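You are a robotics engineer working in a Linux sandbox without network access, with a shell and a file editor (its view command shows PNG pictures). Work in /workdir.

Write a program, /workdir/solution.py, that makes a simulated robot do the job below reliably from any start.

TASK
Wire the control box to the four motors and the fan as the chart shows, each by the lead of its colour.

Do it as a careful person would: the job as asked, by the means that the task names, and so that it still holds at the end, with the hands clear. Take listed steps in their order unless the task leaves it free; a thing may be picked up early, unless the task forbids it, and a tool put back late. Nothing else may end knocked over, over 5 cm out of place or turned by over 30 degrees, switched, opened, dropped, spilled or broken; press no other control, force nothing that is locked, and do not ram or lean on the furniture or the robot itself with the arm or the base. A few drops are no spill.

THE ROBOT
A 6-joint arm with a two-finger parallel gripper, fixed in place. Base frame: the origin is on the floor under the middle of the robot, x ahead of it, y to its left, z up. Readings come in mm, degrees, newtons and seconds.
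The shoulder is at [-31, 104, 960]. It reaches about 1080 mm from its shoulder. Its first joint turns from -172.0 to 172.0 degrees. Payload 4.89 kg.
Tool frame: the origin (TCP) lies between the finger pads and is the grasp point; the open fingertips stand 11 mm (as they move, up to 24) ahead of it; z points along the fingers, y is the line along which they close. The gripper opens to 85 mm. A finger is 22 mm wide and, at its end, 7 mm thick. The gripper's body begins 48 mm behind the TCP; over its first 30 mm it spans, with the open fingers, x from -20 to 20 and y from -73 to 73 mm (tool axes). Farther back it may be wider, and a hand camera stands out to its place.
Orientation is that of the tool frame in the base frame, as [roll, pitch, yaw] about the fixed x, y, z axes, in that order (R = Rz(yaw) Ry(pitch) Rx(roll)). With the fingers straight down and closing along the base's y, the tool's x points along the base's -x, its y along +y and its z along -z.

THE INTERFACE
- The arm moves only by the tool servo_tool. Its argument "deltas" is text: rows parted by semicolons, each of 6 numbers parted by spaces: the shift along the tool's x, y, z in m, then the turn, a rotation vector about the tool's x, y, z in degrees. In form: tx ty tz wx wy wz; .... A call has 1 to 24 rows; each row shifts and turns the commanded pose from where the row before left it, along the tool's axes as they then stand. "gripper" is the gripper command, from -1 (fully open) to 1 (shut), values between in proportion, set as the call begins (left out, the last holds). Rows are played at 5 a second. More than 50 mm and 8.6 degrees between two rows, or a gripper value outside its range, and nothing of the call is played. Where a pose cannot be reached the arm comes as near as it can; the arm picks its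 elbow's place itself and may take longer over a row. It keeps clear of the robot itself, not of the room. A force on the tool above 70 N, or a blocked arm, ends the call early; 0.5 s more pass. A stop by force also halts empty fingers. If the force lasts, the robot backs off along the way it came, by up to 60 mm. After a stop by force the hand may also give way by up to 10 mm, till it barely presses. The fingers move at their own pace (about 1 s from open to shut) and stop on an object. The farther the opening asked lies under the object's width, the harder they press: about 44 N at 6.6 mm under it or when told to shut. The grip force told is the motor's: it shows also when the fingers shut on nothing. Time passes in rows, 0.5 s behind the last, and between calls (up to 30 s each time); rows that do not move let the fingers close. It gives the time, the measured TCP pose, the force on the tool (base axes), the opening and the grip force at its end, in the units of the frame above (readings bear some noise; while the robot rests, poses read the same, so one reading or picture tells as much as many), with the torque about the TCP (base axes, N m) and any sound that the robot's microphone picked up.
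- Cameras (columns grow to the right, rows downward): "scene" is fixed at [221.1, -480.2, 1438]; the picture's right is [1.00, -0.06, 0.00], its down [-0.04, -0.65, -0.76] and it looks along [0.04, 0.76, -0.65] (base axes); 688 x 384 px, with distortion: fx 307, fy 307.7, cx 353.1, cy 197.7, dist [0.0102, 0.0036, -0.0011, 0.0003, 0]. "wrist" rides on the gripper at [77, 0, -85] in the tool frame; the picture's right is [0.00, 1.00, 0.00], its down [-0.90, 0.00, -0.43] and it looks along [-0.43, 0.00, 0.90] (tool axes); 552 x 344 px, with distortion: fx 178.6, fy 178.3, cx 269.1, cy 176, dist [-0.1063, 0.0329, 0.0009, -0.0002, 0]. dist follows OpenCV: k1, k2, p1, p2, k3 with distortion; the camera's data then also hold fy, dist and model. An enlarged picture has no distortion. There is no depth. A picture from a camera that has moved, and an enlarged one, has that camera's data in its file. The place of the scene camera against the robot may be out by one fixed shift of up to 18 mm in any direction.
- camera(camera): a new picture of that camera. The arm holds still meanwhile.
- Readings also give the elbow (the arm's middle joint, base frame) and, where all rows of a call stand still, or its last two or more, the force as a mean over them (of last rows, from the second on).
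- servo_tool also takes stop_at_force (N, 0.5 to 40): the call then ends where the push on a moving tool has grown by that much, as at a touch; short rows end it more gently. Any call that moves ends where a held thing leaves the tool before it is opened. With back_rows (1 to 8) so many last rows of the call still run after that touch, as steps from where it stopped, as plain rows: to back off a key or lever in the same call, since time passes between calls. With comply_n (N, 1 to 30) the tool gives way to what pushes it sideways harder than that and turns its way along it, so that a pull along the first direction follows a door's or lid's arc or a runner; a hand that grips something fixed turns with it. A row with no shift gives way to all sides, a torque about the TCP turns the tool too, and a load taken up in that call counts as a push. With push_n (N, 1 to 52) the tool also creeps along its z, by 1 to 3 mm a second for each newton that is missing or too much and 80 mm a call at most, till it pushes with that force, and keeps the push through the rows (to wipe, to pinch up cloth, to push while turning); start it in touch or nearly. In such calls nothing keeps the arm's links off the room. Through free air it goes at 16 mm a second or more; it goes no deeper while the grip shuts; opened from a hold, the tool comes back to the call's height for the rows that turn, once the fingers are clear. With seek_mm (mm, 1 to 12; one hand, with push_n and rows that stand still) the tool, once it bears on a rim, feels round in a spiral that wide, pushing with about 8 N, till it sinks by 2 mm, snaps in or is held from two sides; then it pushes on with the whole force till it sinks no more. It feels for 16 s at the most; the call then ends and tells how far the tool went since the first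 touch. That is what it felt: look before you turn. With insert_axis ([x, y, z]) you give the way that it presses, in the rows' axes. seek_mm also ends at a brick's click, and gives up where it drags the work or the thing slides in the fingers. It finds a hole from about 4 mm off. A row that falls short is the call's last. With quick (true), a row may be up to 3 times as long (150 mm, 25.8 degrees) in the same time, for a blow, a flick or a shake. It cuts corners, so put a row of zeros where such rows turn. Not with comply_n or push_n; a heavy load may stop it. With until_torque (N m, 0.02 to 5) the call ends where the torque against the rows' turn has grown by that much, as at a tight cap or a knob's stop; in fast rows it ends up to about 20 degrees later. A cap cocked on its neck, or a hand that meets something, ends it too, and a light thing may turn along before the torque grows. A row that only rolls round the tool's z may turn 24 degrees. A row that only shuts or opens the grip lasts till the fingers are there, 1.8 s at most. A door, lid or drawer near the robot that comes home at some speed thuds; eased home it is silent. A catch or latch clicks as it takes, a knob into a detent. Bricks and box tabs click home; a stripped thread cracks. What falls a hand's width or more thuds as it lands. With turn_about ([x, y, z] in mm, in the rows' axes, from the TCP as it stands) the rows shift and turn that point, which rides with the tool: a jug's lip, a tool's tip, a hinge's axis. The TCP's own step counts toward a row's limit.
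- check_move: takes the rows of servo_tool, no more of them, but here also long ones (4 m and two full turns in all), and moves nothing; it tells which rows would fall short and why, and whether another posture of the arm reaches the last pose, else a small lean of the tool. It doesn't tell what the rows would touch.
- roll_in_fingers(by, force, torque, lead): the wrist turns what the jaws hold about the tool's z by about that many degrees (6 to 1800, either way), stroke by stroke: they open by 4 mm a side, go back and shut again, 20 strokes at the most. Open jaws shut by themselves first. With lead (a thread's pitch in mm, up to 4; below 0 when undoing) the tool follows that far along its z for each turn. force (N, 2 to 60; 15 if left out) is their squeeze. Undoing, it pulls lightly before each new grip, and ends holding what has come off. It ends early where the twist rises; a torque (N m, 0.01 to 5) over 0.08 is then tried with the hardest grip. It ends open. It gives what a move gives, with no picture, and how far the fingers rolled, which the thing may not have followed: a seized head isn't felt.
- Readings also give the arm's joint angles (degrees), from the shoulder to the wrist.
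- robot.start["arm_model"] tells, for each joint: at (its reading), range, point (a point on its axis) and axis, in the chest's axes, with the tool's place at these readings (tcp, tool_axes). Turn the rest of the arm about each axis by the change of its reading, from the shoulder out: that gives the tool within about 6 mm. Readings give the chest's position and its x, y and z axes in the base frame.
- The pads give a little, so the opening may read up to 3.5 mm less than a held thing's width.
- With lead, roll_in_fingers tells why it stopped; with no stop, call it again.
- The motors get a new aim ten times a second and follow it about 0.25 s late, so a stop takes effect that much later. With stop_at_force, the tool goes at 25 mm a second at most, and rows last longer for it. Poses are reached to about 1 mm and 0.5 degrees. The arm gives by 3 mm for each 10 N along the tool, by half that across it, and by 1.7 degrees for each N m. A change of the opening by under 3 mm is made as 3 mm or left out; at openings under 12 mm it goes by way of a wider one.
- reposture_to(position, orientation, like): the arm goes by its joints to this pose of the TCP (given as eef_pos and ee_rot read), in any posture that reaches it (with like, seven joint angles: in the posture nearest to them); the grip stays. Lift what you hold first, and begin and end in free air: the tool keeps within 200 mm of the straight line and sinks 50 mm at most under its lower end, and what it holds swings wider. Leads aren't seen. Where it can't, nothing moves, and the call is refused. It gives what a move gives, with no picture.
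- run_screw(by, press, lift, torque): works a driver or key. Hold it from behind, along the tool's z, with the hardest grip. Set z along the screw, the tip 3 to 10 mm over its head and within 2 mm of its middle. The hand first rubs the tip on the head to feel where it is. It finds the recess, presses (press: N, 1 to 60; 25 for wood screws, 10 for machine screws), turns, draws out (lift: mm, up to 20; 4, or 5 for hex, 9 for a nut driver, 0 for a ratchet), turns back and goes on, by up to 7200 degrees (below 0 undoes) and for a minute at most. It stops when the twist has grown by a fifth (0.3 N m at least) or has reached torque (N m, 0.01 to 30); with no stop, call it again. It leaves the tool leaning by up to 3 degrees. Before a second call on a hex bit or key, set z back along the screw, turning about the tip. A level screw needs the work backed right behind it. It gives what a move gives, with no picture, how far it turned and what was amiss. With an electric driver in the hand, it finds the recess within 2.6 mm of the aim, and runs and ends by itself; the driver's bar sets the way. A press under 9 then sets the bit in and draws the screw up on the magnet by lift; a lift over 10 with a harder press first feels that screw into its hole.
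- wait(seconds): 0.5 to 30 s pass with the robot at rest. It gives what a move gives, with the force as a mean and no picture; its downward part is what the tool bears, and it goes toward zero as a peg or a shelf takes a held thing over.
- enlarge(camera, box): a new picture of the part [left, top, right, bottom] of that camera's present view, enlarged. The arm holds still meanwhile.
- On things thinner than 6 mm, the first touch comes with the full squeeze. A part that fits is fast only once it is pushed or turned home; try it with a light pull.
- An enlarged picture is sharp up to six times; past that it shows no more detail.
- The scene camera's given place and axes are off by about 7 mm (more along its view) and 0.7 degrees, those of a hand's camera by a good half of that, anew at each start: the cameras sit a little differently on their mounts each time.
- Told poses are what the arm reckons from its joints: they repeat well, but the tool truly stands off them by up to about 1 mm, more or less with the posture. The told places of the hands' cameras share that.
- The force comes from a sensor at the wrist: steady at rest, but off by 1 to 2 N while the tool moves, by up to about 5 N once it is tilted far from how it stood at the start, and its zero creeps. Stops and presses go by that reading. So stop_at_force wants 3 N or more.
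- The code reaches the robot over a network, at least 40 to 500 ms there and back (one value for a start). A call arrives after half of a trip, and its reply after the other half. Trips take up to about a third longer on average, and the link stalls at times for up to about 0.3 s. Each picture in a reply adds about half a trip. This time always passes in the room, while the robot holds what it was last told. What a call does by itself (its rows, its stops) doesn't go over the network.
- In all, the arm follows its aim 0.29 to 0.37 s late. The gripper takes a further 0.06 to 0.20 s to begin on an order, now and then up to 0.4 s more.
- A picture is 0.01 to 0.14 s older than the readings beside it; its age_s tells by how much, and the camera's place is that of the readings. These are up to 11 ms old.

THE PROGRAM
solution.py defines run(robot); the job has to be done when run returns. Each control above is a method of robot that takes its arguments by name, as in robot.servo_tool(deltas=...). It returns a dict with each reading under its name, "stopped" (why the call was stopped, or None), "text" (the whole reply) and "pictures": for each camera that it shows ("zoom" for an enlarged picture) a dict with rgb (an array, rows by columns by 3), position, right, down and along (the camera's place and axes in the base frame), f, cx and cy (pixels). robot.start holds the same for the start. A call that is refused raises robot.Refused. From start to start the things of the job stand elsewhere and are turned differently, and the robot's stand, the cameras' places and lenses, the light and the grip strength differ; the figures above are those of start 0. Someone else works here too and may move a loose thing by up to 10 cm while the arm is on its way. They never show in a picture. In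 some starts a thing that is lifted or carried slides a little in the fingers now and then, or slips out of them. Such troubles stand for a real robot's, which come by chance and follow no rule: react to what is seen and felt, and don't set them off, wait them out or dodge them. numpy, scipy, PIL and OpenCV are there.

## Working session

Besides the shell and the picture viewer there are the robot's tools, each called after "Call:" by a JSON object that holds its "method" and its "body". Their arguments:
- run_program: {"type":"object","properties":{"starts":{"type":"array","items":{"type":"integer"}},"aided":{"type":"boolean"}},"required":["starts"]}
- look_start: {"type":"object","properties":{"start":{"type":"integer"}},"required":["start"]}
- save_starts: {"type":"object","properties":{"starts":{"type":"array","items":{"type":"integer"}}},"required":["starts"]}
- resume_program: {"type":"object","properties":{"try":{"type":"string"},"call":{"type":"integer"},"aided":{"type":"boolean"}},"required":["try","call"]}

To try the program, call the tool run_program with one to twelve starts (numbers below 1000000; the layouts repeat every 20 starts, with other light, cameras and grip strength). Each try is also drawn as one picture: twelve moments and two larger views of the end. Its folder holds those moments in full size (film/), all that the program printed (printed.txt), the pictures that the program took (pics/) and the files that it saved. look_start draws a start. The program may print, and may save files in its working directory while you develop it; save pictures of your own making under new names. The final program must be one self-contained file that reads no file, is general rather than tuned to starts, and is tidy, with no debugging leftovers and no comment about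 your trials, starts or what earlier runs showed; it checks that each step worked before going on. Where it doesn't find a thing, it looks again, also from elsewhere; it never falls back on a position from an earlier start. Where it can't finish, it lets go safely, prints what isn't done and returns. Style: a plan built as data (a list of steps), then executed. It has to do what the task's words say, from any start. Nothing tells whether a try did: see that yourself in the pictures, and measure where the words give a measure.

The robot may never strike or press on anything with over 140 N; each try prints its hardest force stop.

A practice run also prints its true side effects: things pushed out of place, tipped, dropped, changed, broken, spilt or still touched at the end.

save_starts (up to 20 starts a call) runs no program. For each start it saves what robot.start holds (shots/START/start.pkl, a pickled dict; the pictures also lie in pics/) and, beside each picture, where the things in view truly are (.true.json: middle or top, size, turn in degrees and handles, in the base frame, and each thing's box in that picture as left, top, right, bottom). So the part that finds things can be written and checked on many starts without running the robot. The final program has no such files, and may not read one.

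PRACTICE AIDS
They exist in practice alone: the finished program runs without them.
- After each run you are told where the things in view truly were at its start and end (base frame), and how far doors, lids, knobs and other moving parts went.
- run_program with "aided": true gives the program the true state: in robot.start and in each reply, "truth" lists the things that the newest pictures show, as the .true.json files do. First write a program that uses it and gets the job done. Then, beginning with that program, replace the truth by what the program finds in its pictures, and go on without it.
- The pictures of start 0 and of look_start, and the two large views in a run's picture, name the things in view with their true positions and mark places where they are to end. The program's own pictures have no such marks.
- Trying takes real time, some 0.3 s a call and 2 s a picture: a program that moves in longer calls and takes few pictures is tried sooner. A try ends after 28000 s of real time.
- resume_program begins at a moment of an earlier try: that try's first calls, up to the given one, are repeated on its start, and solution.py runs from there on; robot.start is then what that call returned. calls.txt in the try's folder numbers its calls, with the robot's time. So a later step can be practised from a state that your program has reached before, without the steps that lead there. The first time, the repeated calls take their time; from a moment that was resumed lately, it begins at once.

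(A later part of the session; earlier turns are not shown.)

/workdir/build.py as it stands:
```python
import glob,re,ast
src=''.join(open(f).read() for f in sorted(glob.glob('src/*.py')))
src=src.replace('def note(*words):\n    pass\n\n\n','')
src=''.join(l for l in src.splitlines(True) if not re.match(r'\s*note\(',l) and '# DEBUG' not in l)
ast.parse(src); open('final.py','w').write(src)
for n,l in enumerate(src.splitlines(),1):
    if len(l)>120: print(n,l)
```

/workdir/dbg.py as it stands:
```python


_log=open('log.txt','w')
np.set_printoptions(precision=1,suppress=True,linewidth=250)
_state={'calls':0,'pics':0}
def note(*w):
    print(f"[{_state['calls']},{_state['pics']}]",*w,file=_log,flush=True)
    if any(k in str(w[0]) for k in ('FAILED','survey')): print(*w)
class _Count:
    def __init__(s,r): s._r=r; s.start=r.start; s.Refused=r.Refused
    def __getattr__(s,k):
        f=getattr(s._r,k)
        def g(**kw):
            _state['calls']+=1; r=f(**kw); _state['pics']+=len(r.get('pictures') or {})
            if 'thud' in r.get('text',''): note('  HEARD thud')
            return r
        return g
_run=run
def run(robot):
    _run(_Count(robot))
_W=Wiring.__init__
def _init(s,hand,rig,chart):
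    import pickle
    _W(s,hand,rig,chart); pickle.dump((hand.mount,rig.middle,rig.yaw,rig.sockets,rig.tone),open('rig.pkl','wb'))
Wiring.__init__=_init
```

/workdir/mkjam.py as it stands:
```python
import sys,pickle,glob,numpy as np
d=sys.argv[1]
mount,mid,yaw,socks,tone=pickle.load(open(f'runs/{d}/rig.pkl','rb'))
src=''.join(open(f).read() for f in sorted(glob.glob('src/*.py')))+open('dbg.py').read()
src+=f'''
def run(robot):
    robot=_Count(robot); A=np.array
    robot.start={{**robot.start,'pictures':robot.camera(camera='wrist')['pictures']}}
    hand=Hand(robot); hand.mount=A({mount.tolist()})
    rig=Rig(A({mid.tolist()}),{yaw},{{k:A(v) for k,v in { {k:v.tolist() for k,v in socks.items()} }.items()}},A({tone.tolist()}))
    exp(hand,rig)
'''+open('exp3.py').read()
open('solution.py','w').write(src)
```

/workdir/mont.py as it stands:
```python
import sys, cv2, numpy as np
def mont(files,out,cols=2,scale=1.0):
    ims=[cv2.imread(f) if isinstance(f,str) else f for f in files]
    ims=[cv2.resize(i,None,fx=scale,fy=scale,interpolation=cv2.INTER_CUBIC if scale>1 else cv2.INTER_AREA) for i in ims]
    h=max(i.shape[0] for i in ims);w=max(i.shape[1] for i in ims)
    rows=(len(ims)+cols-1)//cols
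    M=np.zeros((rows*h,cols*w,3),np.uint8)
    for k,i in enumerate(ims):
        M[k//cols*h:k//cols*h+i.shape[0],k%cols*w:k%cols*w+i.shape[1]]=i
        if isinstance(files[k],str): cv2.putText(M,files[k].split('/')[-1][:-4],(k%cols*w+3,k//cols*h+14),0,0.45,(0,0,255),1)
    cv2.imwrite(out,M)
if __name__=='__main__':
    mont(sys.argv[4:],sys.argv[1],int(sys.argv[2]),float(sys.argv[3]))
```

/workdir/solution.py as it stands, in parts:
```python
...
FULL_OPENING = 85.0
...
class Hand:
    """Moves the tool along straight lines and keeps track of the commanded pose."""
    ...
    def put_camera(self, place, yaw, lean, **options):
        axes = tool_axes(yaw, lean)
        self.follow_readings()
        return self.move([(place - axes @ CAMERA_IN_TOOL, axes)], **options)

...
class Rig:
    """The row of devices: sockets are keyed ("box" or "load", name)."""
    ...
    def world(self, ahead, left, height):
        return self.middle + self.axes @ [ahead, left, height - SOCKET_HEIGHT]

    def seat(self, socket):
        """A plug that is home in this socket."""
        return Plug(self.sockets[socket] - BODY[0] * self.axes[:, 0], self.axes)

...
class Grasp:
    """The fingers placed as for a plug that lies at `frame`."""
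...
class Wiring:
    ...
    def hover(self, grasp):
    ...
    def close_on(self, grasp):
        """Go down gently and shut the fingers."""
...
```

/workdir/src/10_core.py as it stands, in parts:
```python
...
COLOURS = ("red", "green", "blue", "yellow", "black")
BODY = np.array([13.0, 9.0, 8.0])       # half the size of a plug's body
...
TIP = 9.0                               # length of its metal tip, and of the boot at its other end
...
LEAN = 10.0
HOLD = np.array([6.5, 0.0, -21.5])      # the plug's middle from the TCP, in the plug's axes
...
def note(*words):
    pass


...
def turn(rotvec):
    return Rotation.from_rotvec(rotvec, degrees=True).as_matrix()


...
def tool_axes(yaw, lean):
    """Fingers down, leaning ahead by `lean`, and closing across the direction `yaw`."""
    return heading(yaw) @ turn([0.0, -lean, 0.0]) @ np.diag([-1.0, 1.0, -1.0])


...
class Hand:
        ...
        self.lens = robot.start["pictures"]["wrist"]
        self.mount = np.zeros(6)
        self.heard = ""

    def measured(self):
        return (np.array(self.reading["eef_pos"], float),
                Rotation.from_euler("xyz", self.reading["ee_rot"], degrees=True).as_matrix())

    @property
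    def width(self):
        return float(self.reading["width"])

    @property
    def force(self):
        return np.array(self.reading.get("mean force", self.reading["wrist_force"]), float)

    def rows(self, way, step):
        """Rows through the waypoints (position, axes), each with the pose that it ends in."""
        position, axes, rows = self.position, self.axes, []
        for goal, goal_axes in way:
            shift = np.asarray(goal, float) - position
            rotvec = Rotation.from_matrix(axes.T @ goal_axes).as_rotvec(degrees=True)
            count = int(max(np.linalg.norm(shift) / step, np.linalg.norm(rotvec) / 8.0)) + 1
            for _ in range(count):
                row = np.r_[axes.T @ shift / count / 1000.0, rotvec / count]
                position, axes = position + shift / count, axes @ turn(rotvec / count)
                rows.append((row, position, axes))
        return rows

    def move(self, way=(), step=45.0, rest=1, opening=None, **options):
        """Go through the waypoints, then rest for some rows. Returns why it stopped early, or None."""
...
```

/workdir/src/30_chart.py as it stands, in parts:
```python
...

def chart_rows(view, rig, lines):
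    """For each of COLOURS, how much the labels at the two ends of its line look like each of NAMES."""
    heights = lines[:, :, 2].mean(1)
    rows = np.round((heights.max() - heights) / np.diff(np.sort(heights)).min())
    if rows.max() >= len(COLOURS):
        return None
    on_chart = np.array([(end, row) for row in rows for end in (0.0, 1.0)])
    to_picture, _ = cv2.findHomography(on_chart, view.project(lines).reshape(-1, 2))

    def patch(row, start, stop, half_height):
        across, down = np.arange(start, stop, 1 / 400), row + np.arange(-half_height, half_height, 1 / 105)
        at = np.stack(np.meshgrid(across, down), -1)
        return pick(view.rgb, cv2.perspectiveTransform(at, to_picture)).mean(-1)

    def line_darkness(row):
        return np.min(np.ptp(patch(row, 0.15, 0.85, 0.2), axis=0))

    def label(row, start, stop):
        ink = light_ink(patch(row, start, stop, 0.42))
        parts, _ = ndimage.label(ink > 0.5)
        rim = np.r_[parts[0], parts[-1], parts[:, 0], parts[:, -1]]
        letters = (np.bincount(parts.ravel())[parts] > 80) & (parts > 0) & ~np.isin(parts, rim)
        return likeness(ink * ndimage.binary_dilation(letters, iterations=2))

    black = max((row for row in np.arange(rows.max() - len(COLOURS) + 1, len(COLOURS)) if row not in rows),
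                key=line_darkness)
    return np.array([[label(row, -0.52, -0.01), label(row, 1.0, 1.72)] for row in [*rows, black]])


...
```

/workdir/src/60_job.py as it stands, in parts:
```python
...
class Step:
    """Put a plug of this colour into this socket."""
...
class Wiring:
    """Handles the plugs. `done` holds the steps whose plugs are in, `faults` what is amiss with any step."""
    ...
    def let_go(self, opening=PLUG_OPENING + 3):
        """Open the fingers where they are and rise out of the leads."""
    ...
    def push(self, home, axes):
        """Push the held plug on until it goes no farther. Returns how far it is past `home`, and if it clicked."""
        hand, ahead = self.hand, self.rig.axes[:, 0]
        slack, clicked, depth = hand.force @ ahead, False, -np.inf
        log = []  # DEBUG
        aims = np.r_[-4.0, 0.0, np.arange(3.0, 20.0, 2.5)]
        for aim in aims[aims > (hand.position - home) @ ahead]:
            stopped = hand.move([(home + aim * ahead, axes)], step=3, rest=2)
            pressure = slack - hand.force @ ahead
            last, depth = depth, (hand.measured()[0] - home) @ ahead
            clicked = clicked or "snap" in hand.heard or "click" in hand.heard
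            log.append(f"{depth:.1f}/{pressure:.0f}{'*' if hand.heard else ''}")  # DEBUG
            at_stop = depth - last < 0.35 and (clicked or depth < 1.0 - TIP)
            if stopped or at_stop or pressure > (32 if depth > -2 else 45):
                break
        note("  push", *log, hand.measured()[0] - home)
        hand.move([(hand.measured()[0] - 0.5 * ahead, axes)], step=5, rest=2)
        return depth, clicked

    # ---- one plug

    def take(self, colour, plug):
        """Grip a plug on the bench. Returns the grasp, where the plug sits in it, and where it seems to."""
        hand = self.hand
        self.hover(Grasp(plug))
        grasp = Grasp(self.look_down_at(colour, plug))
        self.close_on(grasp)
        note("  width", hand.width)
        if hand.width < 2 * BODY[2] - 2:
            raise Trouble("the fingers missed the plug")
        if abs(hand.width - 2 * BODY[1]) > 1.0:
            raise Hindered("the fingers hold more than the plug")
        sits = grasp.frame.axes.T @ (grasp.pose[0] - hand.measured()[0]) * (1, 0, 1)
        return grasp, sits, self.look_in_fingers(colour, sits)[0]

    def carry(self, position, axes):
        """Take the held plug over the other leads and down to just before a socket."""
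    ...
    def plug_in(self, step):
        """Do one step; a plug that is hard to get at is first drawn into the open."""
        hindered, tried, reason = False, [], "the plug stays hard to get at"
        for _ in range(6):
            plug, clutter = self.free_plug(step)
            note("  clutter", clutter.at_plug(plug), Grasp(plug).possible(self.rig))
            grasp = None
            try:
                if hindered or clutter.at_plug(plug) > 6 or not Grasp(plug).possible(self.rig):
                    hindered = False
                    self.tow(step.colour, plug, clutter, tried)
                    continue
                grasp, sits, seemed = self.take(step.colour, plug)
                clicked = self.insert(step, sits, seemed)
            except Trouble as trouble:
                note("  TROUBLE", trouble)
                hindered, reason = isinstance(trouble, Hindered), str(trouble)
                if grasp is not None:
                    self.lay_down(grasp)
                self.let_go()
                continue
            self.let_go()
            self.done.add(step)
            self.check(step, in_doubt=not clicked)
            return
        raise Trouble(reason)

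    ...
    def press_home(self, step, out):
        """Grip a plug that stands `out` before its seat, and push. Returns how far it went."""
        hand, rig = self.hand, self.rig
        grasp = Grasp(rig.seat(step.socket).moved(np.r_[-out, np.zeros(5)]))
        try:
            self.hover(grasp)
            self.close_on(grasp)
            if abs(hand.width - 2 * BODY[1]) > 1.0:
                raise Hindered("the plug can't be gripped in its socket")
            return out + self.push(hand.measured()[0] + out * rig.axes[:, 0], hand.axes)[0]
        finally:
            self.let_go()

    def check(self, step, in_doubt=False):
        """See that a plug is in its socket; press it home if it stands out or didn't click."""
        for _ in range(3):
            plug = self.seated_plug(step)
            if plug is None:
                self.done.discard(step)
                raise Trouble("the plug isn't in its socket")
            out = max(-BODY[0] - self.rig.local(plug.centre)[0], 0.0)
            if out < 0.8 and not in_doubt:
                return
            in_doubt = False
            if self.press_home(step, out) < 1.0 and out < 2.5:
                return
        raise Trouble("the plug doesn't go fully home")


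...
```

```bash
cd /workdir && python - <<'EOF'
p='src/60_job.py'; s=open(p).read()
s=s.replace('''            clicked = clicked or "snap" in hand.heard or "click" in hand.heard
''','''            clicked = clicked or hand.clicked
''')
s=s.replace('''        note("  push", *log, hand.measured()[0] - home)
        hand.move([(hand.measured()[0] - 0.5 * ahead, axes)], step=5, rest=2)
        return depth, clicked
''','''        note("  push", *log, hand.measured()[0] - home)
        if not clicked and depth > 1.0 - TIP:
            clicked = self.rock()
            depth = (hand.measured()[0] - home) @ ahead
            note("  rocked", clicked, round(depth, 1), hand.force)
        hand.move([(hand.measured()[0] - 0.5 * ahead, axes)], step=5, rest=2)
        return depth, clicked

    def rock(self):
        """Keep up the push on a plug that sticks, and rock it about its nose. Returns whether it clicked."""
        hand, rig = self.hand, self.rig
        position, axes = hand.position, hand.axes
        nose = position + rig.axes @ (HOLD + (BODY[0], 0, 0))
        for pitch in (-2.0, -4.0, -6.0, 0.0, 2.0):
            tilt = turn(pitch * rig.axes[:, 1])
            if hand.move([(nose + tilt @ (position - nose), tilt @ axes)], rest=2) or hand.clicked:
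                break
        clicked = hand.clicked
        hand.move([(position, axes)], rest=2)
        return clicked or hand.clicked
''')
open(p,'w').write(s)
p='src/10_core.py'; s=open(p).read()
s=s.replace('''    def rows(self, way, step):''','''    @property
    def clicked(self):
        """Whether a plug was heard to go home during the last move."""
        return "snap" in self.heard or "click" in self.heard

    def rows(self, way, step):''')
open(p,'w').write(s)
EOF
grep -h " push " runs/01[5-9]*/log.txt runs/02*/log.txt | grep -v '\*' | cut -c1-150; grep -h " push " runs/01[5-9]*/log.txt runs/02*/log.txt | wc -l
cat > exp3.py <<'EOF'

def exp(hand,rig):
    chart={c:[('box',n),('load',n)] for c,n in zip(COLOURS,('X','Y','Z','FEED','FAN'))}
    w=Wiring(hand,rig,chart)
    ahead=rig.axes[:,0]; axes=tool_axes(rig.yaw,LEAN)
    home=hand.position+15*ahead-np.array([0.0,-0.4,0.3])
    print(w.push(home,axes)); w.let_go()
    st=Step('black',('load','FAN')); w.done.add(st); w.check(st)
    print(open('log.txt').read())
EOF
python mkjam.py 022_start109
```

```text
[123,46]   push -6.4/6 -4.9/13 -2.9/18 -2.7/25 -2.6/32 -2.0/39 [-2.   0.2  1.4]
[357,123]   push -6.3/8 -3.8/17 -3.3/23 -2.4/29 -2.2/38 -1.9/44 [-1.9 -0.1  1.3]
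[371,124]   push -2.1/7 -1.9/17 -1.5/25 -1.0/33 [-1.   0.1  0.7]
[386,125]   push -1.5/6 -1.2/16 -1.0/22 -0.7/30 -0.3/40 [-0.3  0.3  0.5]
[624,201]   push -5.4/6 -4.0/14 -2.7/21 -2.5/27 -1.9/36 [-1.9 -0.6  1.4]
331
```

Call:
{"method": "resume_program", "body": {"try": "022_start109", "call": 619, "aided": true}}

```text
start 109: the program ran to its end; ended at 1275 s after 11 calls; force stops 0; side effects: none; picture: runs/024_start109/film.png
truly, at the start (base frame, mm): red lead middle [758.0, 292.0, 743.0]; red plug middle [860.0, 348.0, 748.0], turned -80.0 degrees; red plug middle [873.0, 273.0, 748.0], turned -80.0 degrees; green lead middle [707.0, 173.0, 743.0]; green plug middle [822.0, 188.0, 748.0], turned -102.0 degrees; green plug middle [806.0, 114.0, 748.0], turned -102.0 degrees; blue lead middle [734.0, 14.0, 743.0]; blue plug middle [849.0, -4.0, 748.0], turned -118.0 degrees; blue plug middle [813.0, -71.0, 748.0], turned -118.0 degrees; yellow lead middle [754.0, -173.0, 743.0]; yellow plug middle [866.0, -144.0, 748.0], turned -95.0 degrees; yellow plug middle [860.0, -219.0, 748.0], turned -95.0 degrees; black lead middle [724.0, -315.0, 743.0]; black plug middle [838.0, -333.0, 748.0], turned -118.0 degrees; black plug middle [802.0, -400.0, 748.0], turned -118.0 degrees
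truly, at the end (base frame, mm): red lead middle [801.0, 192.0, 761.0]; red plug middle [897.0, 310.0, 776.0], turned -90.0 degrees; red plug middle [897.0, 74.0, 776.0], turned -90.0 degrees; green lead middle [790.0, 167.0, 756.0]; green plug middle [897.0, 215.0, 776.0], turned -90.0 degrees; green plug middle [897.0, 118.0, 776.0], turned -90.0 degrees; blue lead middle [794.0, -60.0, 757.0]; blue plug middle [897.0, 30.0, 776.0], turned -89.0 degrees; blue plug middle [897.0, -150.0, 776.0], turned -90.0 degrees; yellow lead middle [793.0, -148.0, 757.0]; yellow plug middle [895.0, -59.0, 777.0], turned -87.0 degrees; yellow plug middle [897.0, -235.0, 776.0], turned -90.0 degrees; black lead middle [821.0, -166.0, 767.0]; black plug middle [897.0, -14.0, 776.0], turned -89.0 degrees; black plug middle [897.0, -320.0, 777.0], turned -90.0 degrees; notebook middle [1190.0, -500.0, 746.0], turned 6.0 degrees
(np.float64(6.468131975541361e-05), True)
[5,1]   push -6.2/9 -4.0/14 -0.1/15* 0.0/21 [ 0.  -0.7 -0. ]
[11,2]   seat black lead into the FAN socket of the load [-0.1  0.5  0. ] 49.0
```

```bash
cd /workdir && python - <<'EOF'
p='src/60_job.py'; s=open(p).read()
assert 'def rock' in s
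s=s.replace('''"""Grip a plug that stands `out` before its seat, and push. Returns how far it went."""''','''"""Grip a plug that stands `out` before its seat, and push. Returns how far it went, and if it clicked."""''')
s=s.replace('''            return out + self.push(hand.measured()[0] + out * rig.axes[:, 0], hand.axes)[0]
''','''            depth, clicked = self.push(hand.measured()[0] + out * rig.axes[:, 0], hand.axes)
            return out + depth, clicked
''')
s=s.replace('''            in_doubt = False
            if self.press_home(step, out) < 1.0 and out < 2.5:
                return
''','''            went, clicked = self.press_home(step, out)
            if went < 1.0 and out < 2.5:
                return
            in_doubt = in_doubt and not clicked
''')
open(p,'w').write(s)
EOF
sed -n '/def press_home/,/fully home/p' src/60_job.py
cat > exp3.py <<'EOF'

def exp(hand,rig):
    chart={c:[('box',n),('load',n)] for c,n in zip(COLOURS,('X','Y','Z','FEED','FAN'))}
    w=Wiring(hand,rig,chart)
    ahead=rig.axes[:,0]; axes=tool_axes(rig.yaw,LEAN)
    home=hand.position+15*ahead-np.array([0.5,0.3,0.3])
    r=w.push(home,axes); print(r); w.let_go()
    st=Step('yellow',('box','FEED')); w.done.add(st); w.check(st,in_doubt=not r[1])
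    print('seated again', w.press_home(st,0.0)); w.check(st)
    print(open('log.txt').read())
EOF
python mkjam.py 022_start109
```

```text
    def press_home(self, step, out):
        """Grip a plug that stands `out` before its seat, and push. Returns how far it went, and if it clicked."""
        hand, rig = self.hand, self.rig
        grasp = Grasp(rig.seat(step.socket).moved(np.r_[-out, np.zeros(5)]))
        try:
            self.hover(grasp)
            self.close_on(grasp)
            if abs(hand.width - 2 * BODY[1]) > 1.0:
                raise Hindered("the plug can't be gripped in its socket")
            depth, clicked = self.push(hand.measured()[0] + out * rig.axes[:, 0], hand.axes)
            return out + depth, clicked
        finally:
            self.let_go()

    def check(self, step, in_doubt=False):
        """See that a plug is in its socket; press it home if it stands out or didn't click."""
        for _ in range(3):
            plug = self.seated_plug(step)
            if plug is None:
                self.done.discard(step)
                raise Trouble("the plug isn't in its socket")
            out = max(-BODY[0] - self.rig.local(plug.centre)[0], 0.0)
            if out < 0.8 and not in_doubt:
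                return
            went, clicked = self.press_home(step, out)
            if went < 1.0 and out < 2.5:
                return
            in_doubt = in_doubt and not clicked
        raise Trouble("the plug doesn't go fully home")
```

Call:
{"method": "resume_program", "body": {"try": "022_start109", "call": 351, "aided": true}}

```text
start 109: the program ran to its end; ended at 755 s after 36 calls; force stops 0; side effects: none; picture: runs/025_start109/film.png
truly, at the start (base frame, mm): red lead middle [758.0, 292.0, 743.0]; red plug middle [860.0, 348.0, 748.0], turned -80.0 degrees; red plug middle [873.0, 273.0, 748.0], turned -80.0 degrees; green lead middle [707.0, 173.0, 743.0]; green plug middle [822.0, 188.0, 748.0], turned -102.0 degrees; green plug middle [806.0, 114.0, 748.0], turned -102.0 degrees; blue lead middle [734.0, 14.0, 743.0]; blue plug middle [849.0, -4.0, 748.0], turned -118.0 degrees; blue plug middle [813.0, -71.0, 748.0], turned -118.0 degrees; yellow lead middle [754.0, -173.0, 743.0]; yellow plug middle [866.0, -144.0, 748.0], turned -95.0 degrees; yellow plug middle [860.0, -219.0, 748.0], turned -95.0 degrees; black lead middle [724.0, -315.0, 743.0]; black plug middle [838.0, -333.0, 748.0], turned -118.0 degrees; black plug middle [802.0, -400.0, 748.0], turned -118.0 degrees
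truly, at the end (base frame, mm): red lead middle [758.0, 292.0, 743.0]; red plug middle [860.0, 348.0, 748.0], turned -80.0 degrees; red plug middle [873.0, 273.0, 748.0], turned -80.0 degrees; green lead middle [789.0, 169.0, 757.0]; green plug middle [897.0, 215.0, 776.0], turned -90.0 degrees; green plug middle [897.0, 118.0, 776.0], turned -90.0 degrees; blue lead middle [794.0, -60.0, 757.0]; blue plug middle [897.0, 30.0, 776.0], turned -89.0 degrees; blue plug middle [897.0, -150.0, 776.0], turned -90.0 degrees; yellow lead middle [794.0, -147.0, 757.0]; yellow plug middle [897.0, -58.0, 776.0], turned -90.0 degrees; yellow plug middle [897.0, -235.0, 776.0], turned -90.0 degrees; black lead middle [724.0, -315.0, 743.0]; black plug middle [838.0, -333.0, 748.0], turned -118.0 degrees; black plug middle [802.0, -400.0, 748.0], turned -118.0 degrees; wiring chart middle [1161.0, -16.0, 873.0], turned -90.0 degrees
(np.float64(1.6000831731850702), True)
seated again (np.float64(1.4999907442290392), False)
[7,1]   push -6.1/6 -4.4/15 -3.5/22 -2.7/28 -2.2/36 -2.0/44 [-2.  -0.9  1.2]
[9,1]   rocked True 1.6 [-34.   -0.6   4.7]
[15,2]   seat yellow lead into the FEED socket of the box [0.7 0.2 0. ] 51.0
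[24,2]   push 0.0/0 0.2/10 0.3/20 0.4/28 0.5/36 [ 0.5 -0.1  0.3]
[30,2]   rocked False 1.5 [-34.   -1.3   4.4]
[36,3]   seat yellow lead into the FEED socket of the box [0.3 0.3 0. ] 54.0
```

```bash
cd /workdir && python - <<'EOF'
p='src/60_job.py'; s=open(p).read()
s=s.replace('''            if went < 1.0 and out < 2.5:
                return
            in_doubt = in_doubt and not clicked
''','''            in_doubt = in_doubt and not clicked
            if went < 1.0 and out < (0.8 if in_doubt else 2.5):
                return
''')
s=s.replace('''        if not clicked and depth > 1.0 - TIP:
            clicked = self.rock()
            depth = (hand.measured()[0] - home) @ ahead
            note("  rocked", clicked, round(depth, 1), hand.force)
''','''        if not clicked and depth > 1.0 - TIP and self.rock():
            clicked, depth = True, (hand.measured()[0] - home) @ ahead
            note("  rocked home", round(depth, 1), hand.force)
''')
open(p,'w').write(s)
EOF
python build.py && cp final.py solution.py && wc -l solution.py && python -m pyflakes solution.py 2>&1 | head; grep -n -i -E "note\(|debug|trial|start [0-9]|open\(|pickle|truth" solution.py
python - <<'EOF'
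import ast,re,collections
src=open('/workdir/solution.py').read(); t=ast.parse(src)
names=collections.Counter(re.findall(r'\w+',src))
for n in ast.walk(t):
    if isinstance(n,(ast.FunctionDef,ast.ClassDef)) and names[n.name]<2: print('unused def',n.name)
    if isinstance(n,ast.FunctionDef):
        st={x.id for x in ast.walk(n) if isinstance(x,ast.Name) and isinstance(x.ctx,ast.Store)}|{a.arg for a in n.args.args}
        ld={x.id for x in ast.walk(n) if isinstance(x,ast.Name) and isinstance(x.ctx,ast.Load)}
        if st-ld-{'_','self'}: print(n.name,st-ld-{'_','self'})
for n in t.body:
    if isinstance(n,ast.Assign) and names[n.targets[0].id]<2: print('unused',n.targets[0].id)
    if isinstance(n,(ast.Import,ast.ImportFrom)):
        for a in n.names:
            if names[a.asname or a.name]<2: print('unused import',a.name)
EOF
sed -n '/^class Wiring/,$p' solution.py | sed -n '95,200p'
```

```text
1324 solution.py
python3.13: No module named pyflakes
chart_rows {'rig'}
unused def __str__
tow {'colour'}
                break
        else:
            raise Hindered("the fingers met something on the way down")
        hand.move(rest=3, opening=0)

    def let_go(self, opening=PLUG_OPENING + 3):
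        """Open the fingers where they are and rise out of the leads."""
        hand = self.hand
        opening = max(opening, hand.width)
        hand.move(rest=2, opening=opening)
        rise = 150 - self.rig.local(hand.position)[2]
        if rise > 0:
            if hand.shift(min(rise, 60) * UP, step=20, stop_at_force=GENTLE):
                hand.move(rest=3, opening=opening + 12)
            hand.shift((150 - self.rig.local(hand.position)[2]) * UP)

    def lay_down(self, grasp):
        """Take the held plug back to where it lay."""
        hand, rig = self.hand, self.rig
        position, axes = grasp.pose
        if hand.width > 8:
            back, above = rig.before(hand.position, 36), position + 52 * UP
            lifted = np.r_[back[:2], above[2]]
            way = [(back, hand.axes), (lifted, hand.axes), (rig.before(above, 60), axes), (above, axes)]
            if hand.position[2] > position[2] + 10:
                hand.move(way, step=22, stop_at_force=GENTLE + 4)
            hand.shift((position[2] + 1 - hand.position[2]) * UP, step=15, stop_at_force=5)

    def tow(self, colour, plug, clutter, tried):
        """Draw a plug along the bench to where it can be taken."""
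        hand = self.hand
        grasp = towing_grasp(self.rig, plug, clutter, tried)
        goal = towing_goal(self.rig, plug, grasp, clutter)
        tried.append(grasp.frame.centre)
        try:
            self.hover(grasp)
            self.close_on(grasp)
            if hand.width > 1:
                position, axes = goal.pose
                way = [(hand.position + 1.5 * UP, hand.axes), (position + 1.5 * UP, axes)]
                hand.move(way, step=12, stop_at_force=GENTLE)
        finally:
            self.let_go(grasp.opening + 3)

    def push(self, home, axes):
        """Push the held plug on until it goes no farther. Returns how far it is past `home`, and if it clicked."""
        hand, ahead = self.hand, self.rig.axes[:, 0]
        slack, clicked, depth = hand.force @ ahead, False, -np.inf
        aims = np.r_[-4.0, 0.0, np.arange(3.0, 20.0, 2.5)]
        for aim in aims[aims > (hand.position - home) @ ahead]:
            stopped = hand.move([(home + aim * ahead, axes)], step=3, rest=2)
            pressure = slack - hand.force @ ahead
            last, depth = depth, (hand.measured()[0] - home) @ ahead
            clicked = clicked or hand.clicked
            at_stop = depth - last < 0.35 and (clicked or depth < 1.0 - TIP)
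            if stopped or at_stop or pressure > (32 if depth > -2 else 45):
                break
        if not clicked and depth > 1.0 - TIP and self.rock():
            clicked, depth = True, (hand.measured()[0] - home) @ ahead
        hand.move([(hand.measured()[0] - 0.5 * ahead, axes)], step=5, rest=2)
        return depth, clicked

    def rock(self):
        """Keep up the push on a plug that sticks, and rock it about its nose. Returns whether it clicked."""
        hand, rig = self.hand, self.rig
        position, axes = hand.position, hand.axes
        nose = position + rig.axes @ (HOLD + (BODY[0], 0, 0))
        for pitch in (-2.0, -4.0, -6.0, 0.0, 2.0):
            tilt = turn(pitch * rig.axes[:, 1])
            if hand.move([(nose + tilt @ (position - nose), tilt @ axes)], rest=2) or hand.clicked:
                break
        clicked = hand.clicked
        hand.move([(position, axes)], rest=2)
        return clicked or hand.clicked

    # ---- one plug

    def take(self, colour, plug):
        """Grip a plug on the bench. Returns the grasp, where the plug sits in it, and where it seems to."""
        hand = self.hand
        self.hover(Grasp(plug))
        grasp = Grasp(self.look_down_at(colour, plug))
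        self.close_on(grasp)
        if hand.width < 2 * BODY[2] - 2:
            raise Trouble("the fingers missed the plug")
        if abs(hand.width - 2 * BODY[1]) > 1.0:
            raise Hindered("the fingers hold more than the plug")
        sits = grasp.frame.axes.T @ (grasp.pose[0] - hand.measured()[0]) * (1, 0, 1)
        return grasp, sits, self.look_in_fingers(colour, sits)[0]

    def carry(self, position, axes):
        """Take the held plug over the other leads and down to just before a socket."""
        hand, rig = self.hand, self.rig
        above = position + rig.axes @ [-8, 0, 26]
        lifted = np.r_[hand.position[:2], above[2]]
        way = [(lifted, hand.axes), (rig.before(lifted, 60), hand.axes), (above, axes)]
        stopped = hand.move(way, step=22, stop_at_force=GENTLE)
        if stopped and hand.width > 8:
            stopped = hand.move([(hand.position + 25 * UP, hand.axes), (above, axes)], step=22, stop_at_force=5)
        stopped = stopped or hand.move([(position, axes)], step=15, rest=2, stop_at_force=GENTLE)
        if hand.width < 8:
            raise Trouble("the plug slipped out of the fingers")
        if stopped:
            raise Hindered("the lead is caught")

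    def insert(self, step, sits, seemed):
```

```bash
cd /workdir && sed -i 's/def chart_rows(view, rig, lines)/def chart_rows(view, lines)/; s/chart_rows(view, rig, lines)/chart_rows(view, lines)/' src/30_chart.py && sed -i 's/def tow(self, colour, plug, clutter, tried)/def tow(self, plug, clutter, tried)/; s/self.tow(step.colour, plug, clutter, tried)/self.tow(plug, clutter, tried)/' src/60_job.py && python build.py && cp final.py solution.py && grep -n -E "chart_rows|\.tow\(|def tow\(" solution.py && python -c "import solution" && md5sum solution.py
```

```text
521:def chart_rows(view, lines):
562:        rows = None if lines is None else chart_rows(view, lines)
1049:    def tow(self, plug, clutter, tried):
1162:                    self.tow(plug, clutter, tried)
5f9bd697668bdf7f0aeb0ee512cbd592  solution.py
```

Call:
{"method": "run_program", "body": {"starts": [41,42,43,44,45,47]}}

```text
start 41: the program ran to its end; ended at 660 s after 436 calls; force stops 0; side effects: none; picture: runs/026_start41/film.png
truly, at the start (base frame, mm): red lead middle [650.0, 432.0, 743.0]; red plug middle [764.0, 412.0, 748.0], turned -119.0 degrees; red plug middle [728.0, 345.0, 748.0], turned -119.0 degrees; green lead middle [545.0, 176.0, 743.0]; green plug middle [655.0, 213.0, 748.0], turned -90.0 degrees; green plug middle [654.0, 137.0, 748.0], turned -90.0 degrees; blue lead middle [644.0, 61.0, 743.0]; blue plug middle [759.0, 78.0, 748.0], turned -101.0 degrees; blue plug middle [745.0, 3.0, 748.0], turned -101.0 degrees; yellow lead middle [621.0, -192.0, 743.0]; yellow plug middle [689.0, -98.0, 748.0], turned -54.0 degrees; yellow plug middle [733.0, -160.0, 748.0], turned -56.0 degrees; black lead middle [612.0, -310.0, 743.0]; black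 plug middle [689.0, -221.0, 748.0], turned -56.0 degrees; black plug middle [723.0, -289.0, 748.0], turned -65.0 degrees
truly, at the end (base frame, mm): red lead middle [701.0, 242.0, 761.0]; red plug middle [797.0, 360.0, 776.0], turned -90.0 degrees; red plug middle [797.0, 124.0, 776.0], turned -90.0 degrees; green lead middle [690.0, 216.0, 756.0]; green plug middle [797.0, 265.0, 776.0], turned -90.0 degrees; green plug middle [797.0, 168.0, 776.0], turned -90.0 degrees; blue lead middle [694.0, -9.0, 757.0]; blue plug middle [797.0, 80.0, 776.0], turned -90.0 degrees; blue plug middle [797.0, -100.0, 776.0], turned -90.0 degrees; yellow lead middle [694.0, -94.0, 756.0]; yellow plug middle [797.0, -8.0, 776.0], turned -90.0 degrees; yellow plug middle [797.0, -185.0, 776.0], turned -90.0 degrees; black lead middle [722.0, -116.0, 766.0]; black plug middle [797.0, 36.0, 776.0], turned -90.0 degrees; black plug middle [797.0, -270.0, 776.0], turned -90.0 degrees

start 42: the program ran to its end; ended at 772 s after 457 calls; force stops 0; side effects: none; picture: runs/026_start42/film.png
truly, at the start (base frame, mm): red lead middle [573.0, 366.0, 743.0]; red plug middle [677.0, 418.0, 748.0], turned -82.0 degrees; red plug middle [687.0, 343.0, 748.0], turned -82.0 degrees; green lead middle [611.0, 209.0, 743.0]; green plug middle [725.0, 228.0, 748.0], turned -100.0 degrees; green plug middle [712.0, 153.0, 748.0], turned -100.0 degrees; blue lead middle [650.0, 57.0, 743.0]; blue plug middle [766.0, 58.0, 748.0], turned -108.0 degrees; blue plug middle [742.0, -14.0, 748.0], turned -108.0 degrees; yellow lead middle [598.0, -169.0, 744.0]; yellow plug middle [680.0, -86.0, 748.0], turned -67.0 degrees; yellow plug middle [712.0, -155.0,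 748.0], turned -66.0 degrees; black lead middle [596.0, -222.0, 744.0]; black plug middle [713.0, -230.0, 748.0], turned -113.0 degrees; black plug middle [681.0, -298.0, 748.0], turned -111.0 degrees
truly, at the end (base frame, mm): red lead middle [701.0, 242.0, 760.0]; red plug middle [797.0, 360.0, 776.0], turned -90.0 degrees; red plug middle [796.0, 124.0, 775.0], turned -91.0 degrees; green lead middle [690.0, 220.0, 756.0]; green plug middle [797.0, 265.0, 776.0], turned -90.0 degrees; green plug middle [797.0, 168.0, 776.0], turned -90.0 degrees; blue lead middle [694.0, -10.0, 756.0]; blue plug middle [797.0, 80.0, 776.0], turned -90.0 degrees; blue plug middle [797.0, -100.0, 776.0], turned -90.0 degrees; yellow lead middle [694.0, -97.0, 757.0]; yellow plug middle [797.0, -8.0, 776.0], turned -90.0 degrees; yellow plug middle [797.0, -185.0, 776.0], turned -90.0 degrees; black lead middle [722.0, -116.0, 764.0]; black plug middle [797.0, 36.0, 776.0], turned -89.0 degrees; black plug middle [797.0, -270.0, 776.0], turned -90.0 degrees

start 43: the program ran to its end; ended at 654 s after 423 calls; force stops 0; side effects: none; picture: runs/026_start43/film.png
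truly, at the start (base frame, mm): red lead middle [562.0, 280.0, 744.0]; red plug middle [678.0, 291.0, 748.0], turned -104.0 degrees; red plug middle [660.0, 217.0, 748.0], turned -104.0 degrees; green lead middle [649.0, 228.0, 743.0]; green plug middle [761.0, 259.0, 748.0], turned -94.0 degrees; green plug middle [756.0, 183.0, 748.0], turned -94.0 degrees; blue lead middle [610.0, 88.0, 743.0]; blue plug middle [726.0, 94.0, 748.0], turned -106.0 degrees; blue plug middle [705.0, 21.0, 748.0], turned -106.0 degrees; yellow lead middle [614.0, -105.0, 743.0]; yellow plug middle [717.0, -51.0, 748.0], turned -81.0 degrees; yellow plug middle [728.0, -126.0, 748.0], turned -81.0 degrees; black lead middle [632.0, -282.0, 743.0]; black plug middle [723.0, -210.0, 748.0], turned -70.0 degrees; black plug middle [748.0, -281.0, 748.0], turned -70.0 degrees
truly, at the end (base frame, mm): red lead middle [701.0, 241.0, 760.0]; red plug middle [796.0, 360.0, 775.0], turned -89.0 degrees; red plug middle [797.0, 124.0, 776.0], turned -91.0 degrees; green lead middle [690.0, 223.0, 756.0]; green plug middle [797.0, 265.0, 776.0], turned -90.0 degrees; green plug middle [797.0, 168.0, 776.0], turned -90.0 degrees; blue lead middle [694.0, -11.0, 757.0]; blue plug middle [797.0, 80.0, 776.0], turned -90.0 degrees; blue plug middle [797.0, -100.0, 776.0], turned -90.0 degrees; yellow lead middle [694.0, -96.0, 756.0]; yellow plug middle [797.0, -8.0, 776.0], turned -90.0 degrees; yellow plug middle [797.0, -185.0, 776.0], turned -90.0 degrees; black lead middle [722.0, -117.0, 766.0]; black plug middle [797.0, 36.0, 776.0], turned -90.0 degrees; black plug middle [797.0, -270.0, 776.0], turned -90.0 degrees

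start 44: the program ran to its end; ended at 708 s after 416 calls; force stops 0; side effects: none; picture: runs/026_start44/film.png
truly, at the start (base frame, mm): red lead middle [596.0, 277.0, 743.0]; red plug middle [702.0, 324.0, 748.0], turned -85.0 degrees; red plug middle [708.0, 249.0, 748.0], turned -85.0 degrees; green lead middle [535.0, 151.0, 744.0]; green plug middle [644.0, 187.0, 748.0], turned -90.0 degrees; green plug middle [646.0, 111.0, 748.0], turned -91.0 degrees; blue lead middle [603.0, 95.0, 743.0]; blue plug middle [706.0, 148.0, 748.0], turned -82.0 degrees; blue plug middle [717.0, 73.0, 748.0], turned -82.0 degrees; yellow lead middle [540.0, -237.0, 743.0]; yellow plug middle [612.0, -146.0, 748.0], turned -58.0 degrees; yellow plug middle [653.0, -210.0, 748.0], turned -58.0 degrees; black lead middle [541.0, -382.0, 743.0]; black plug middle [624.0, -300.0, 748.0], turned -65.0 degrees; black plug middle [656.0, -369.0, 748.0], turned -65.0 degrees
truly, at the end (base frame, mm): red lead middle [651.0, 193.0, 761.0]; red plug middle [747.0, 310.0, 776.0], turned -90.0 degrees; red plug middle [747.0, 74.0, 776.0], turned -90.0 degrees; green lead middle [639.0, 168.0, 757.0]; green plug middle [747.0, 215.0, 776.0], turned -90.0 degrees; green plug middle [747.0, 118.0, 777.0], turned -91.0 degrees; blue lead middle [644.0, -58.0, 757.0]; blue plug middle [747.0, 30.0, 776.0], turned -89.0 degrees; blue plug middle [747.0, -149.0, 776.0], turned -91.0 degrees; yellow lead middle [644.0, -146.0, 756.0]; yellow plug middle [747.0, -58.0, 776.0], turned -90.0 degrees; yellow plug middle [747.0, -235.0, 776.0], turned -90.0 degrees; black lead middle [672.0, -166.0, 766.0]; black plug middle [747.0, -14.0, 776.0], turned -90.0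 degrees; black plug middle [747.0, -320.0, 776.0], turned -90.0 degrees

start 45: the program ran to its end; ended at 794 s after 418 calls; force stops 0; side effects: none; picture: runs/026_start45/film.png
truly, at the start (base frame, mm): red lead middle [604.0, 270.0, 740.0]; red plug middle [689.0, 350.0, 748.0], turned -66.0 degrees; red plug middle [720.0, 280.0, 748.0], turned -66.0 degrees; green lead middle [707.0, 208.0, 743.0]; green plug middle [815.0, 249.0, 748.0], turned -88.0 degrees; green plug middle [817.0, 173.0, 748.0], turned -88.0 degrees; blue lead middle [720.0, 84.0, 743.0]; blue plug middle [827.0, 129.0, 748.0], turned -86.0 degrees; blue plug middle [832.0, 53.0, 748.0], turned -86.0 degrees; yellow lead middle [663.0, -11.0, 743.0]; yellow plug middle [770.0, 34.0, 748.0], turned -86.0 degrees; yellow plug middle [775.0, -42.0, 748.0], turned -86.0 degrees; black lead middle [616.0, -204.0, 741.0]; black plug middle [727.0, -170.0, 748.0], turned -92.0 degrees; black plug middle [724.0, -246.0, 748.0], turned -92.0 degrees
truly, at the end (base frame, mm): red lead middle [801.0, 292.0, 760.0]; red plug middle [897.0, 411.0, 776.0], turned -90.0 degrees; red plug middle [897.0, 175.0, 775.0], turned -90.0 degrees; green lead middle [790.0, 268.0, 756.0]; green plug middle [897.0, 316.0, 776.0], turned -90.0 degrees; green plug middle [897.0, 219.0, 776.0], turned -90.0 degrees; blue lead middle [794.0, 41.0, 756.0]; blue plug middle [897.0, 130.0, 776.0], turned -90.0 degrees; blue plug middle [896.0, -49.0, 775.0], turned -91.0 degrees; yellow lead middle [794.0, -47.0, 755.0]; yellow plug middle [897.0, 42.0, 776.0], turned -90.0 degrees; yellow plug middle [897.0, -135.0, 776.0], turned -90.0 degrees; black lead middle [822.0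, -66.0, 766.0]; black plug middle [897.0, 86.0, 776.0], turned -90.0 degrees; black plug middle [897.0, -220.0, 776.0], turned -90.0 degrees

start 47: the program ran to its end; ended at 752 s after 436 calls; force stops 0; side effects: none; picture: runs/026_start47/film.png
truly, at the start (base frame, mm): red lead middle [580.0, 365.0, 742.0]; red plug middle [696.0, 370.0, 748.0], turned -107.0 degrees; red plug middle [674.0, 297.0, 748.0], turned -107.0 degrees; green lead middle [684.0, 214.0, 743.0]; green plug middle [796.0, 243.0, 748.0], turned -95.0 degrees; green plug middle [790.0, 167.0, 748.0], turned -95.0 degrees; blue lead middle [640.0, 25.0, 743.0]; blue plug middle [750.0, 61.0, 748.0], turned -90.0 degrees; blue plug middle [749.0, -15.0, 748.0], turned -94.0 degrees; yellow lead middle [571.0, -65.0, 742.0]; yellow plug middle [683.0, -28.0, 748.0], turned -88.0 degrees; yellow plug middle [679.0, -104.0, 748.0], turned -92.0 degrees; black lead middle [592.0, -285.0, 743.0]; black plug middle [678.0, -207.0, 748.0], turned -67.0 degrees; black plug middle [708.0, -277.0, 748.0], turned -67.0 degrees
truly, at the end (base frame, mm): red lead middle [751.0, 243.0, 761.0]; red plug middle [847.0, 360.0, 776.0], turned -90.0 degrees; red plug middle [847.0, 124.0, 776.0], turned -90.0 degrees; green lead middle [740.0, 218.0, 756.0]; green plug middle [847.0, 265.0, 776.0], turned -90.0 degrees; green plug middle [847.0, 169.0, 776.0], turned -90.0 degrees; blue lead middle [744.0, -8.0, 757.0]; blue plug middle [847.0, 80.0, 776.0], turned -90.0 degrees; blue plug middle [847.0, -99.0, 776.0], turned -90.0 degrees; yellow lead middle [744.0, -96.0, 756.0]; yellow plug middle [847.0, -8.0, 776.0], turned -89.0 degrees; yellow plug middle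 [847.0, -185.0, 776.0], turned -91.0 degrees; black lead middle [772.0, -116.0, 764.0]; black plug middle [847.0, 36.0, 776.0], turned -89.0 degrees; black plug middle [847.0, -270.0, 776.0], turned -91.0 degrees
```

```bash
cd /workdir && md5sum solution.py final.py && cat runs/026_start4*/printed.txt | head; cat vp.py; for s in 42 43 45; do ls runs/026_start$s/pics/*.png | wc -l; ls runs/026_start$s/pics/*.png | sort -t/ -k4 -n | tail -3; done
```

```text
5f9bd697668bdf7f0aeb0ee512cbd592  solution.py
5f9bd697668bdf7f0aeb0ee512cbd592  final.py
import sys,glob,cv2,numpy as np
from mont import mont
d=sys.argv[1]; cols=int(sys.argv[2]); sc=float(sys.argv[3]); ims=[]
P=dict(enumerate(sorted([f for f in glob.glob(f'runs/{d}/pics/*.png') if 'scene' not in f],key=lambda f:int(f.split('/')[-1].split('_')[0]))))
for a in sys.argv[4:]:
    if '-' in a: lo,hi=map(int,a.split('-')); ks=[k for k in sorted(P) if lo<=k<=hi]
    else: ks=[max(k for k in P if k<=int(a))]
    for k in ks:
        im=np.ascontiguousarray(cv2.imread(P[k])[::-1,::-1]); cv2.putText(im,str(k),(5,340),0,0.9,(0,0,255),2); ims.append(im)
mont(ims,'pics/v1.png',cols,sc)
156
runs/026_start42/pics/503_zoom.png
runs/026_start42/pics/505_zoom.png
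runs/026_start42/pics/507_zoom.png
144
runs/026_start43/pics/465_zoom.png
runs/026_start43/pics/467_zoom.png
runs/026_start43/pics/469_zoom.png
144
runs/026_start45/pics/462_zoom.png
runs/026_start45/pics/465_zoom.png
runs/026_start45/pics/467_zoom.png
```

View /workdir/runs/026_start42/film.png

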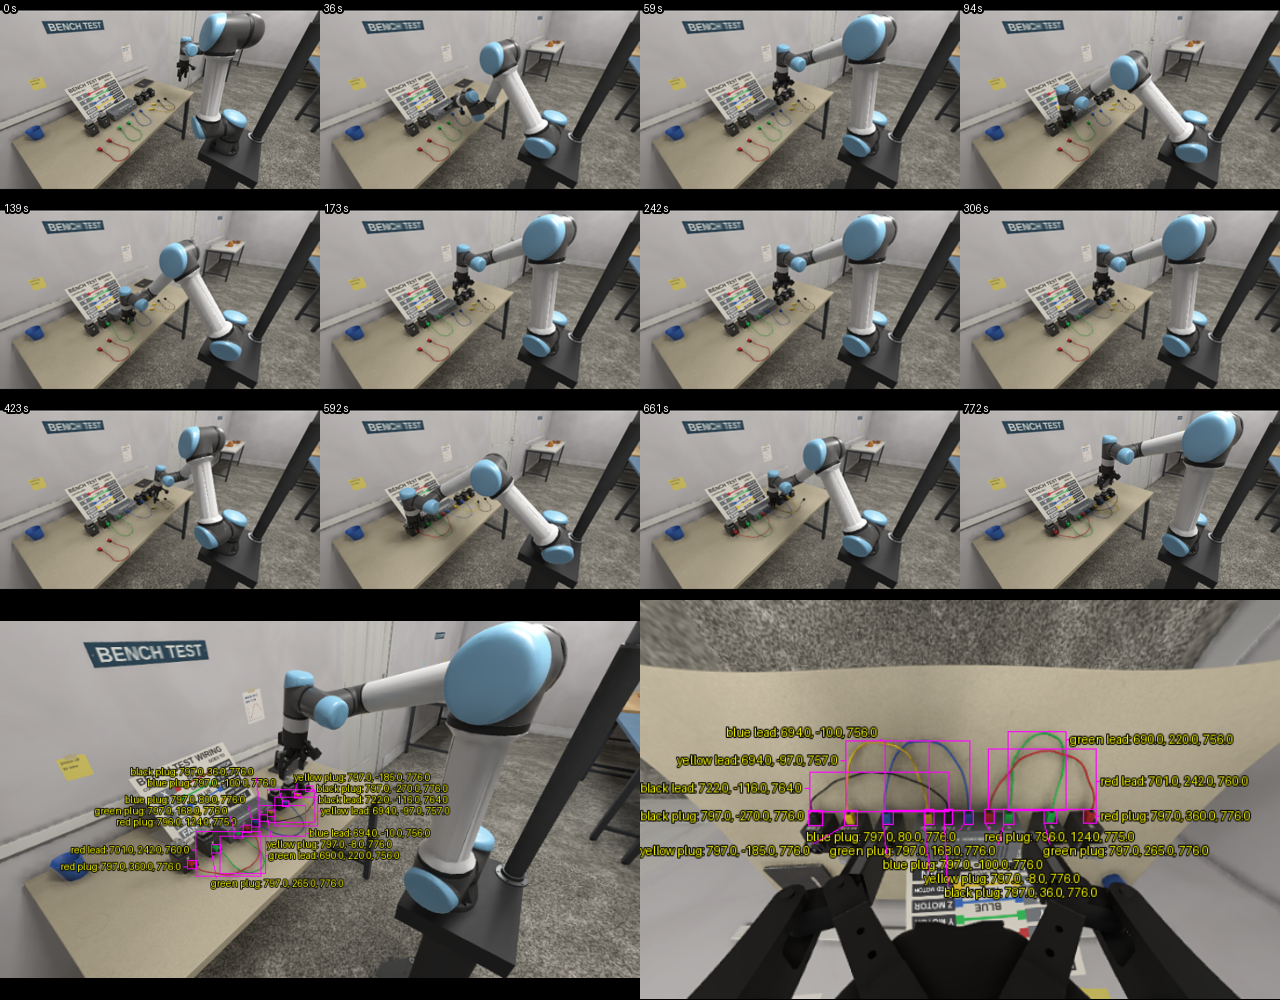

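```bash
cd /workdir && python - <<'EOF'
import glob,cv2,numpy as np
from mont import mont
ims=[]
for d,ks in (('42',(-10,-9)),('43',(-9,-10)),('45',(-5,-6))):
    P=sorted([f for f in glob.glob(f'runs/026_start{d}/pics/*.png') if 'scene' not in f],key=lambda f:int(f.split('/')[-1].split('_')[0]))
    for k in ks:
        im=np.ascontiguousarray(cv2.imread(P[k])[::-1,::-1]); cv2.putText(im,f'{d} {k}',(5,340),0,0.9,(0,0,255),2); ims.append(im)
mont(ims,'pics/v1.png',2,1.0)
EOF
```

```text
(no output)
```

View /workdir/pics/v1.png

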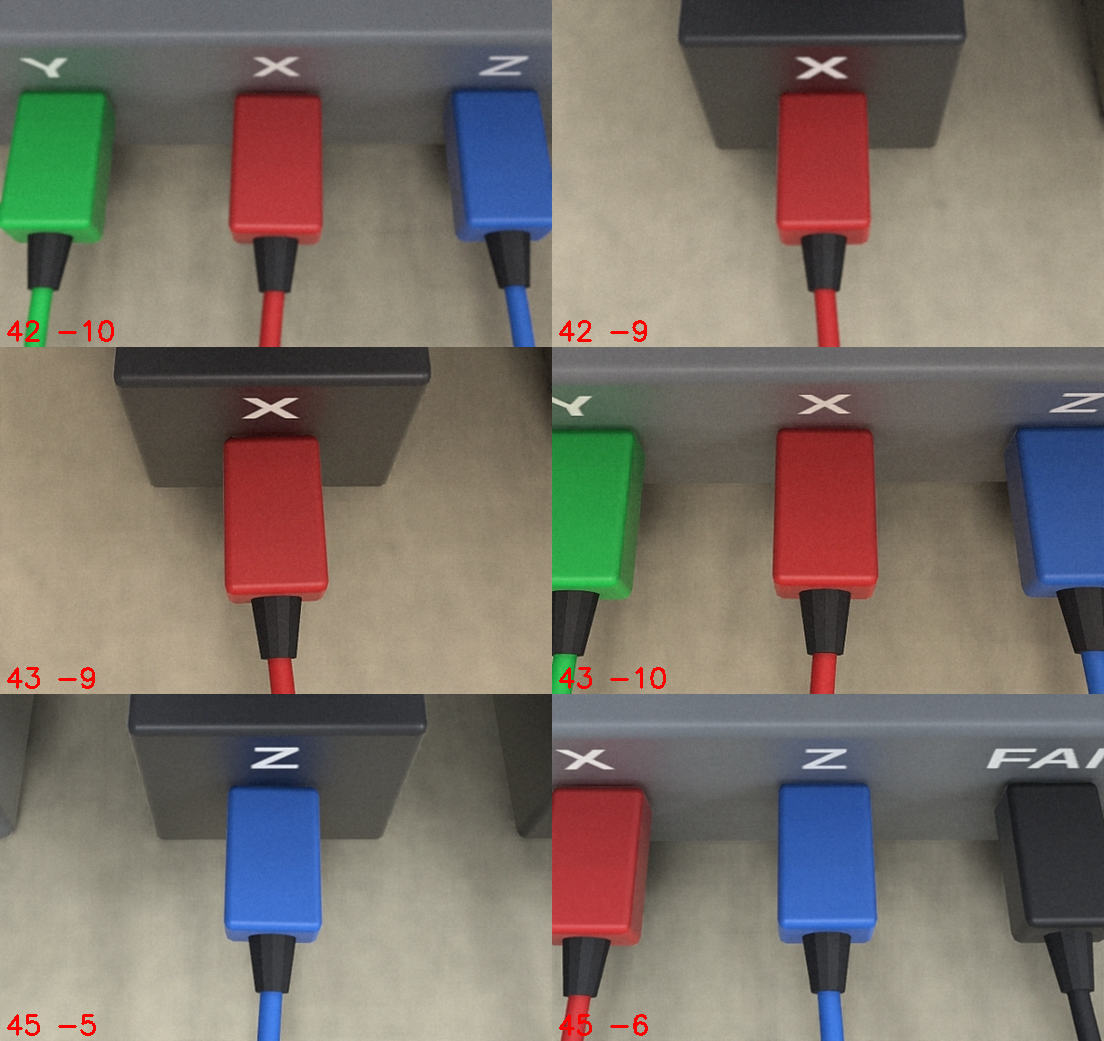

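```bash
cd /workdir && tail -2 runs/026_start43/calls.txt && cat > mkpull.py <<'EOF'
import sys,glob
src=''.join(open(f).read() for f in sorted(glob.glob('src/*.py')))+open('dbg.py').read()
src+=f'''
TARGETS={sys.argv[1]}
'''+'''
def run(robot):
    robot=_Count(robot); A=np.array
    np.set_printoptions(precision=2,suppress=True,linewidth=200)
    robot.start={**robot.start,'pictures':robot.camera(camera='wrist')['pictures']}
    hand=Hand(robot)
    rig=Rig(A([TARGETS[0][0]+13.,45,776]),0.,{('load',str(i)):A([x+13.,y,776]) for i,(x,y,_) in enumerate(TARGETS)})
    w=Wiring(hand,rig,{})
    ahead=rig.axes[:,0]
    for i,(x,y,mode) in enumerate(TARGETS):
        g=Grasp(rig.seat(('load',str(i)))); w.hover(g); w.close_on(g); p0,a=hand.measured(); c=hand.position.copy()
        print('plug',x,y,mode,'width',hand.width,'heard',hand.heard,hand.force)
        aims=(2,4,6,8,4,0) if mode=='push' else (-1,-2,-3,-4,-5,-6,-7,-8,-10,-12)
        for aim in aims:
            hand.move([(c+aim*ahead,hand.axes)],step=2,rest=2); d=(hand.measured()[0]-p0)[0]
            print('  ',aim,round(d,2),hand.force,hand.heard)
            if d<-4: break
        w.let_go()
    hand.put_camera(rig.world(-300,0,380),0,LEAN,opening=FULL_OPENING)
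'''
open('solution.py','w').write(src)
EOF
python mkpull.py "[(797,360,'push'),(797,124,'push'),(797,265,'pull')]"
```

```text
422 650.5 s servo_tool
423 653.5 s servo_tool
```

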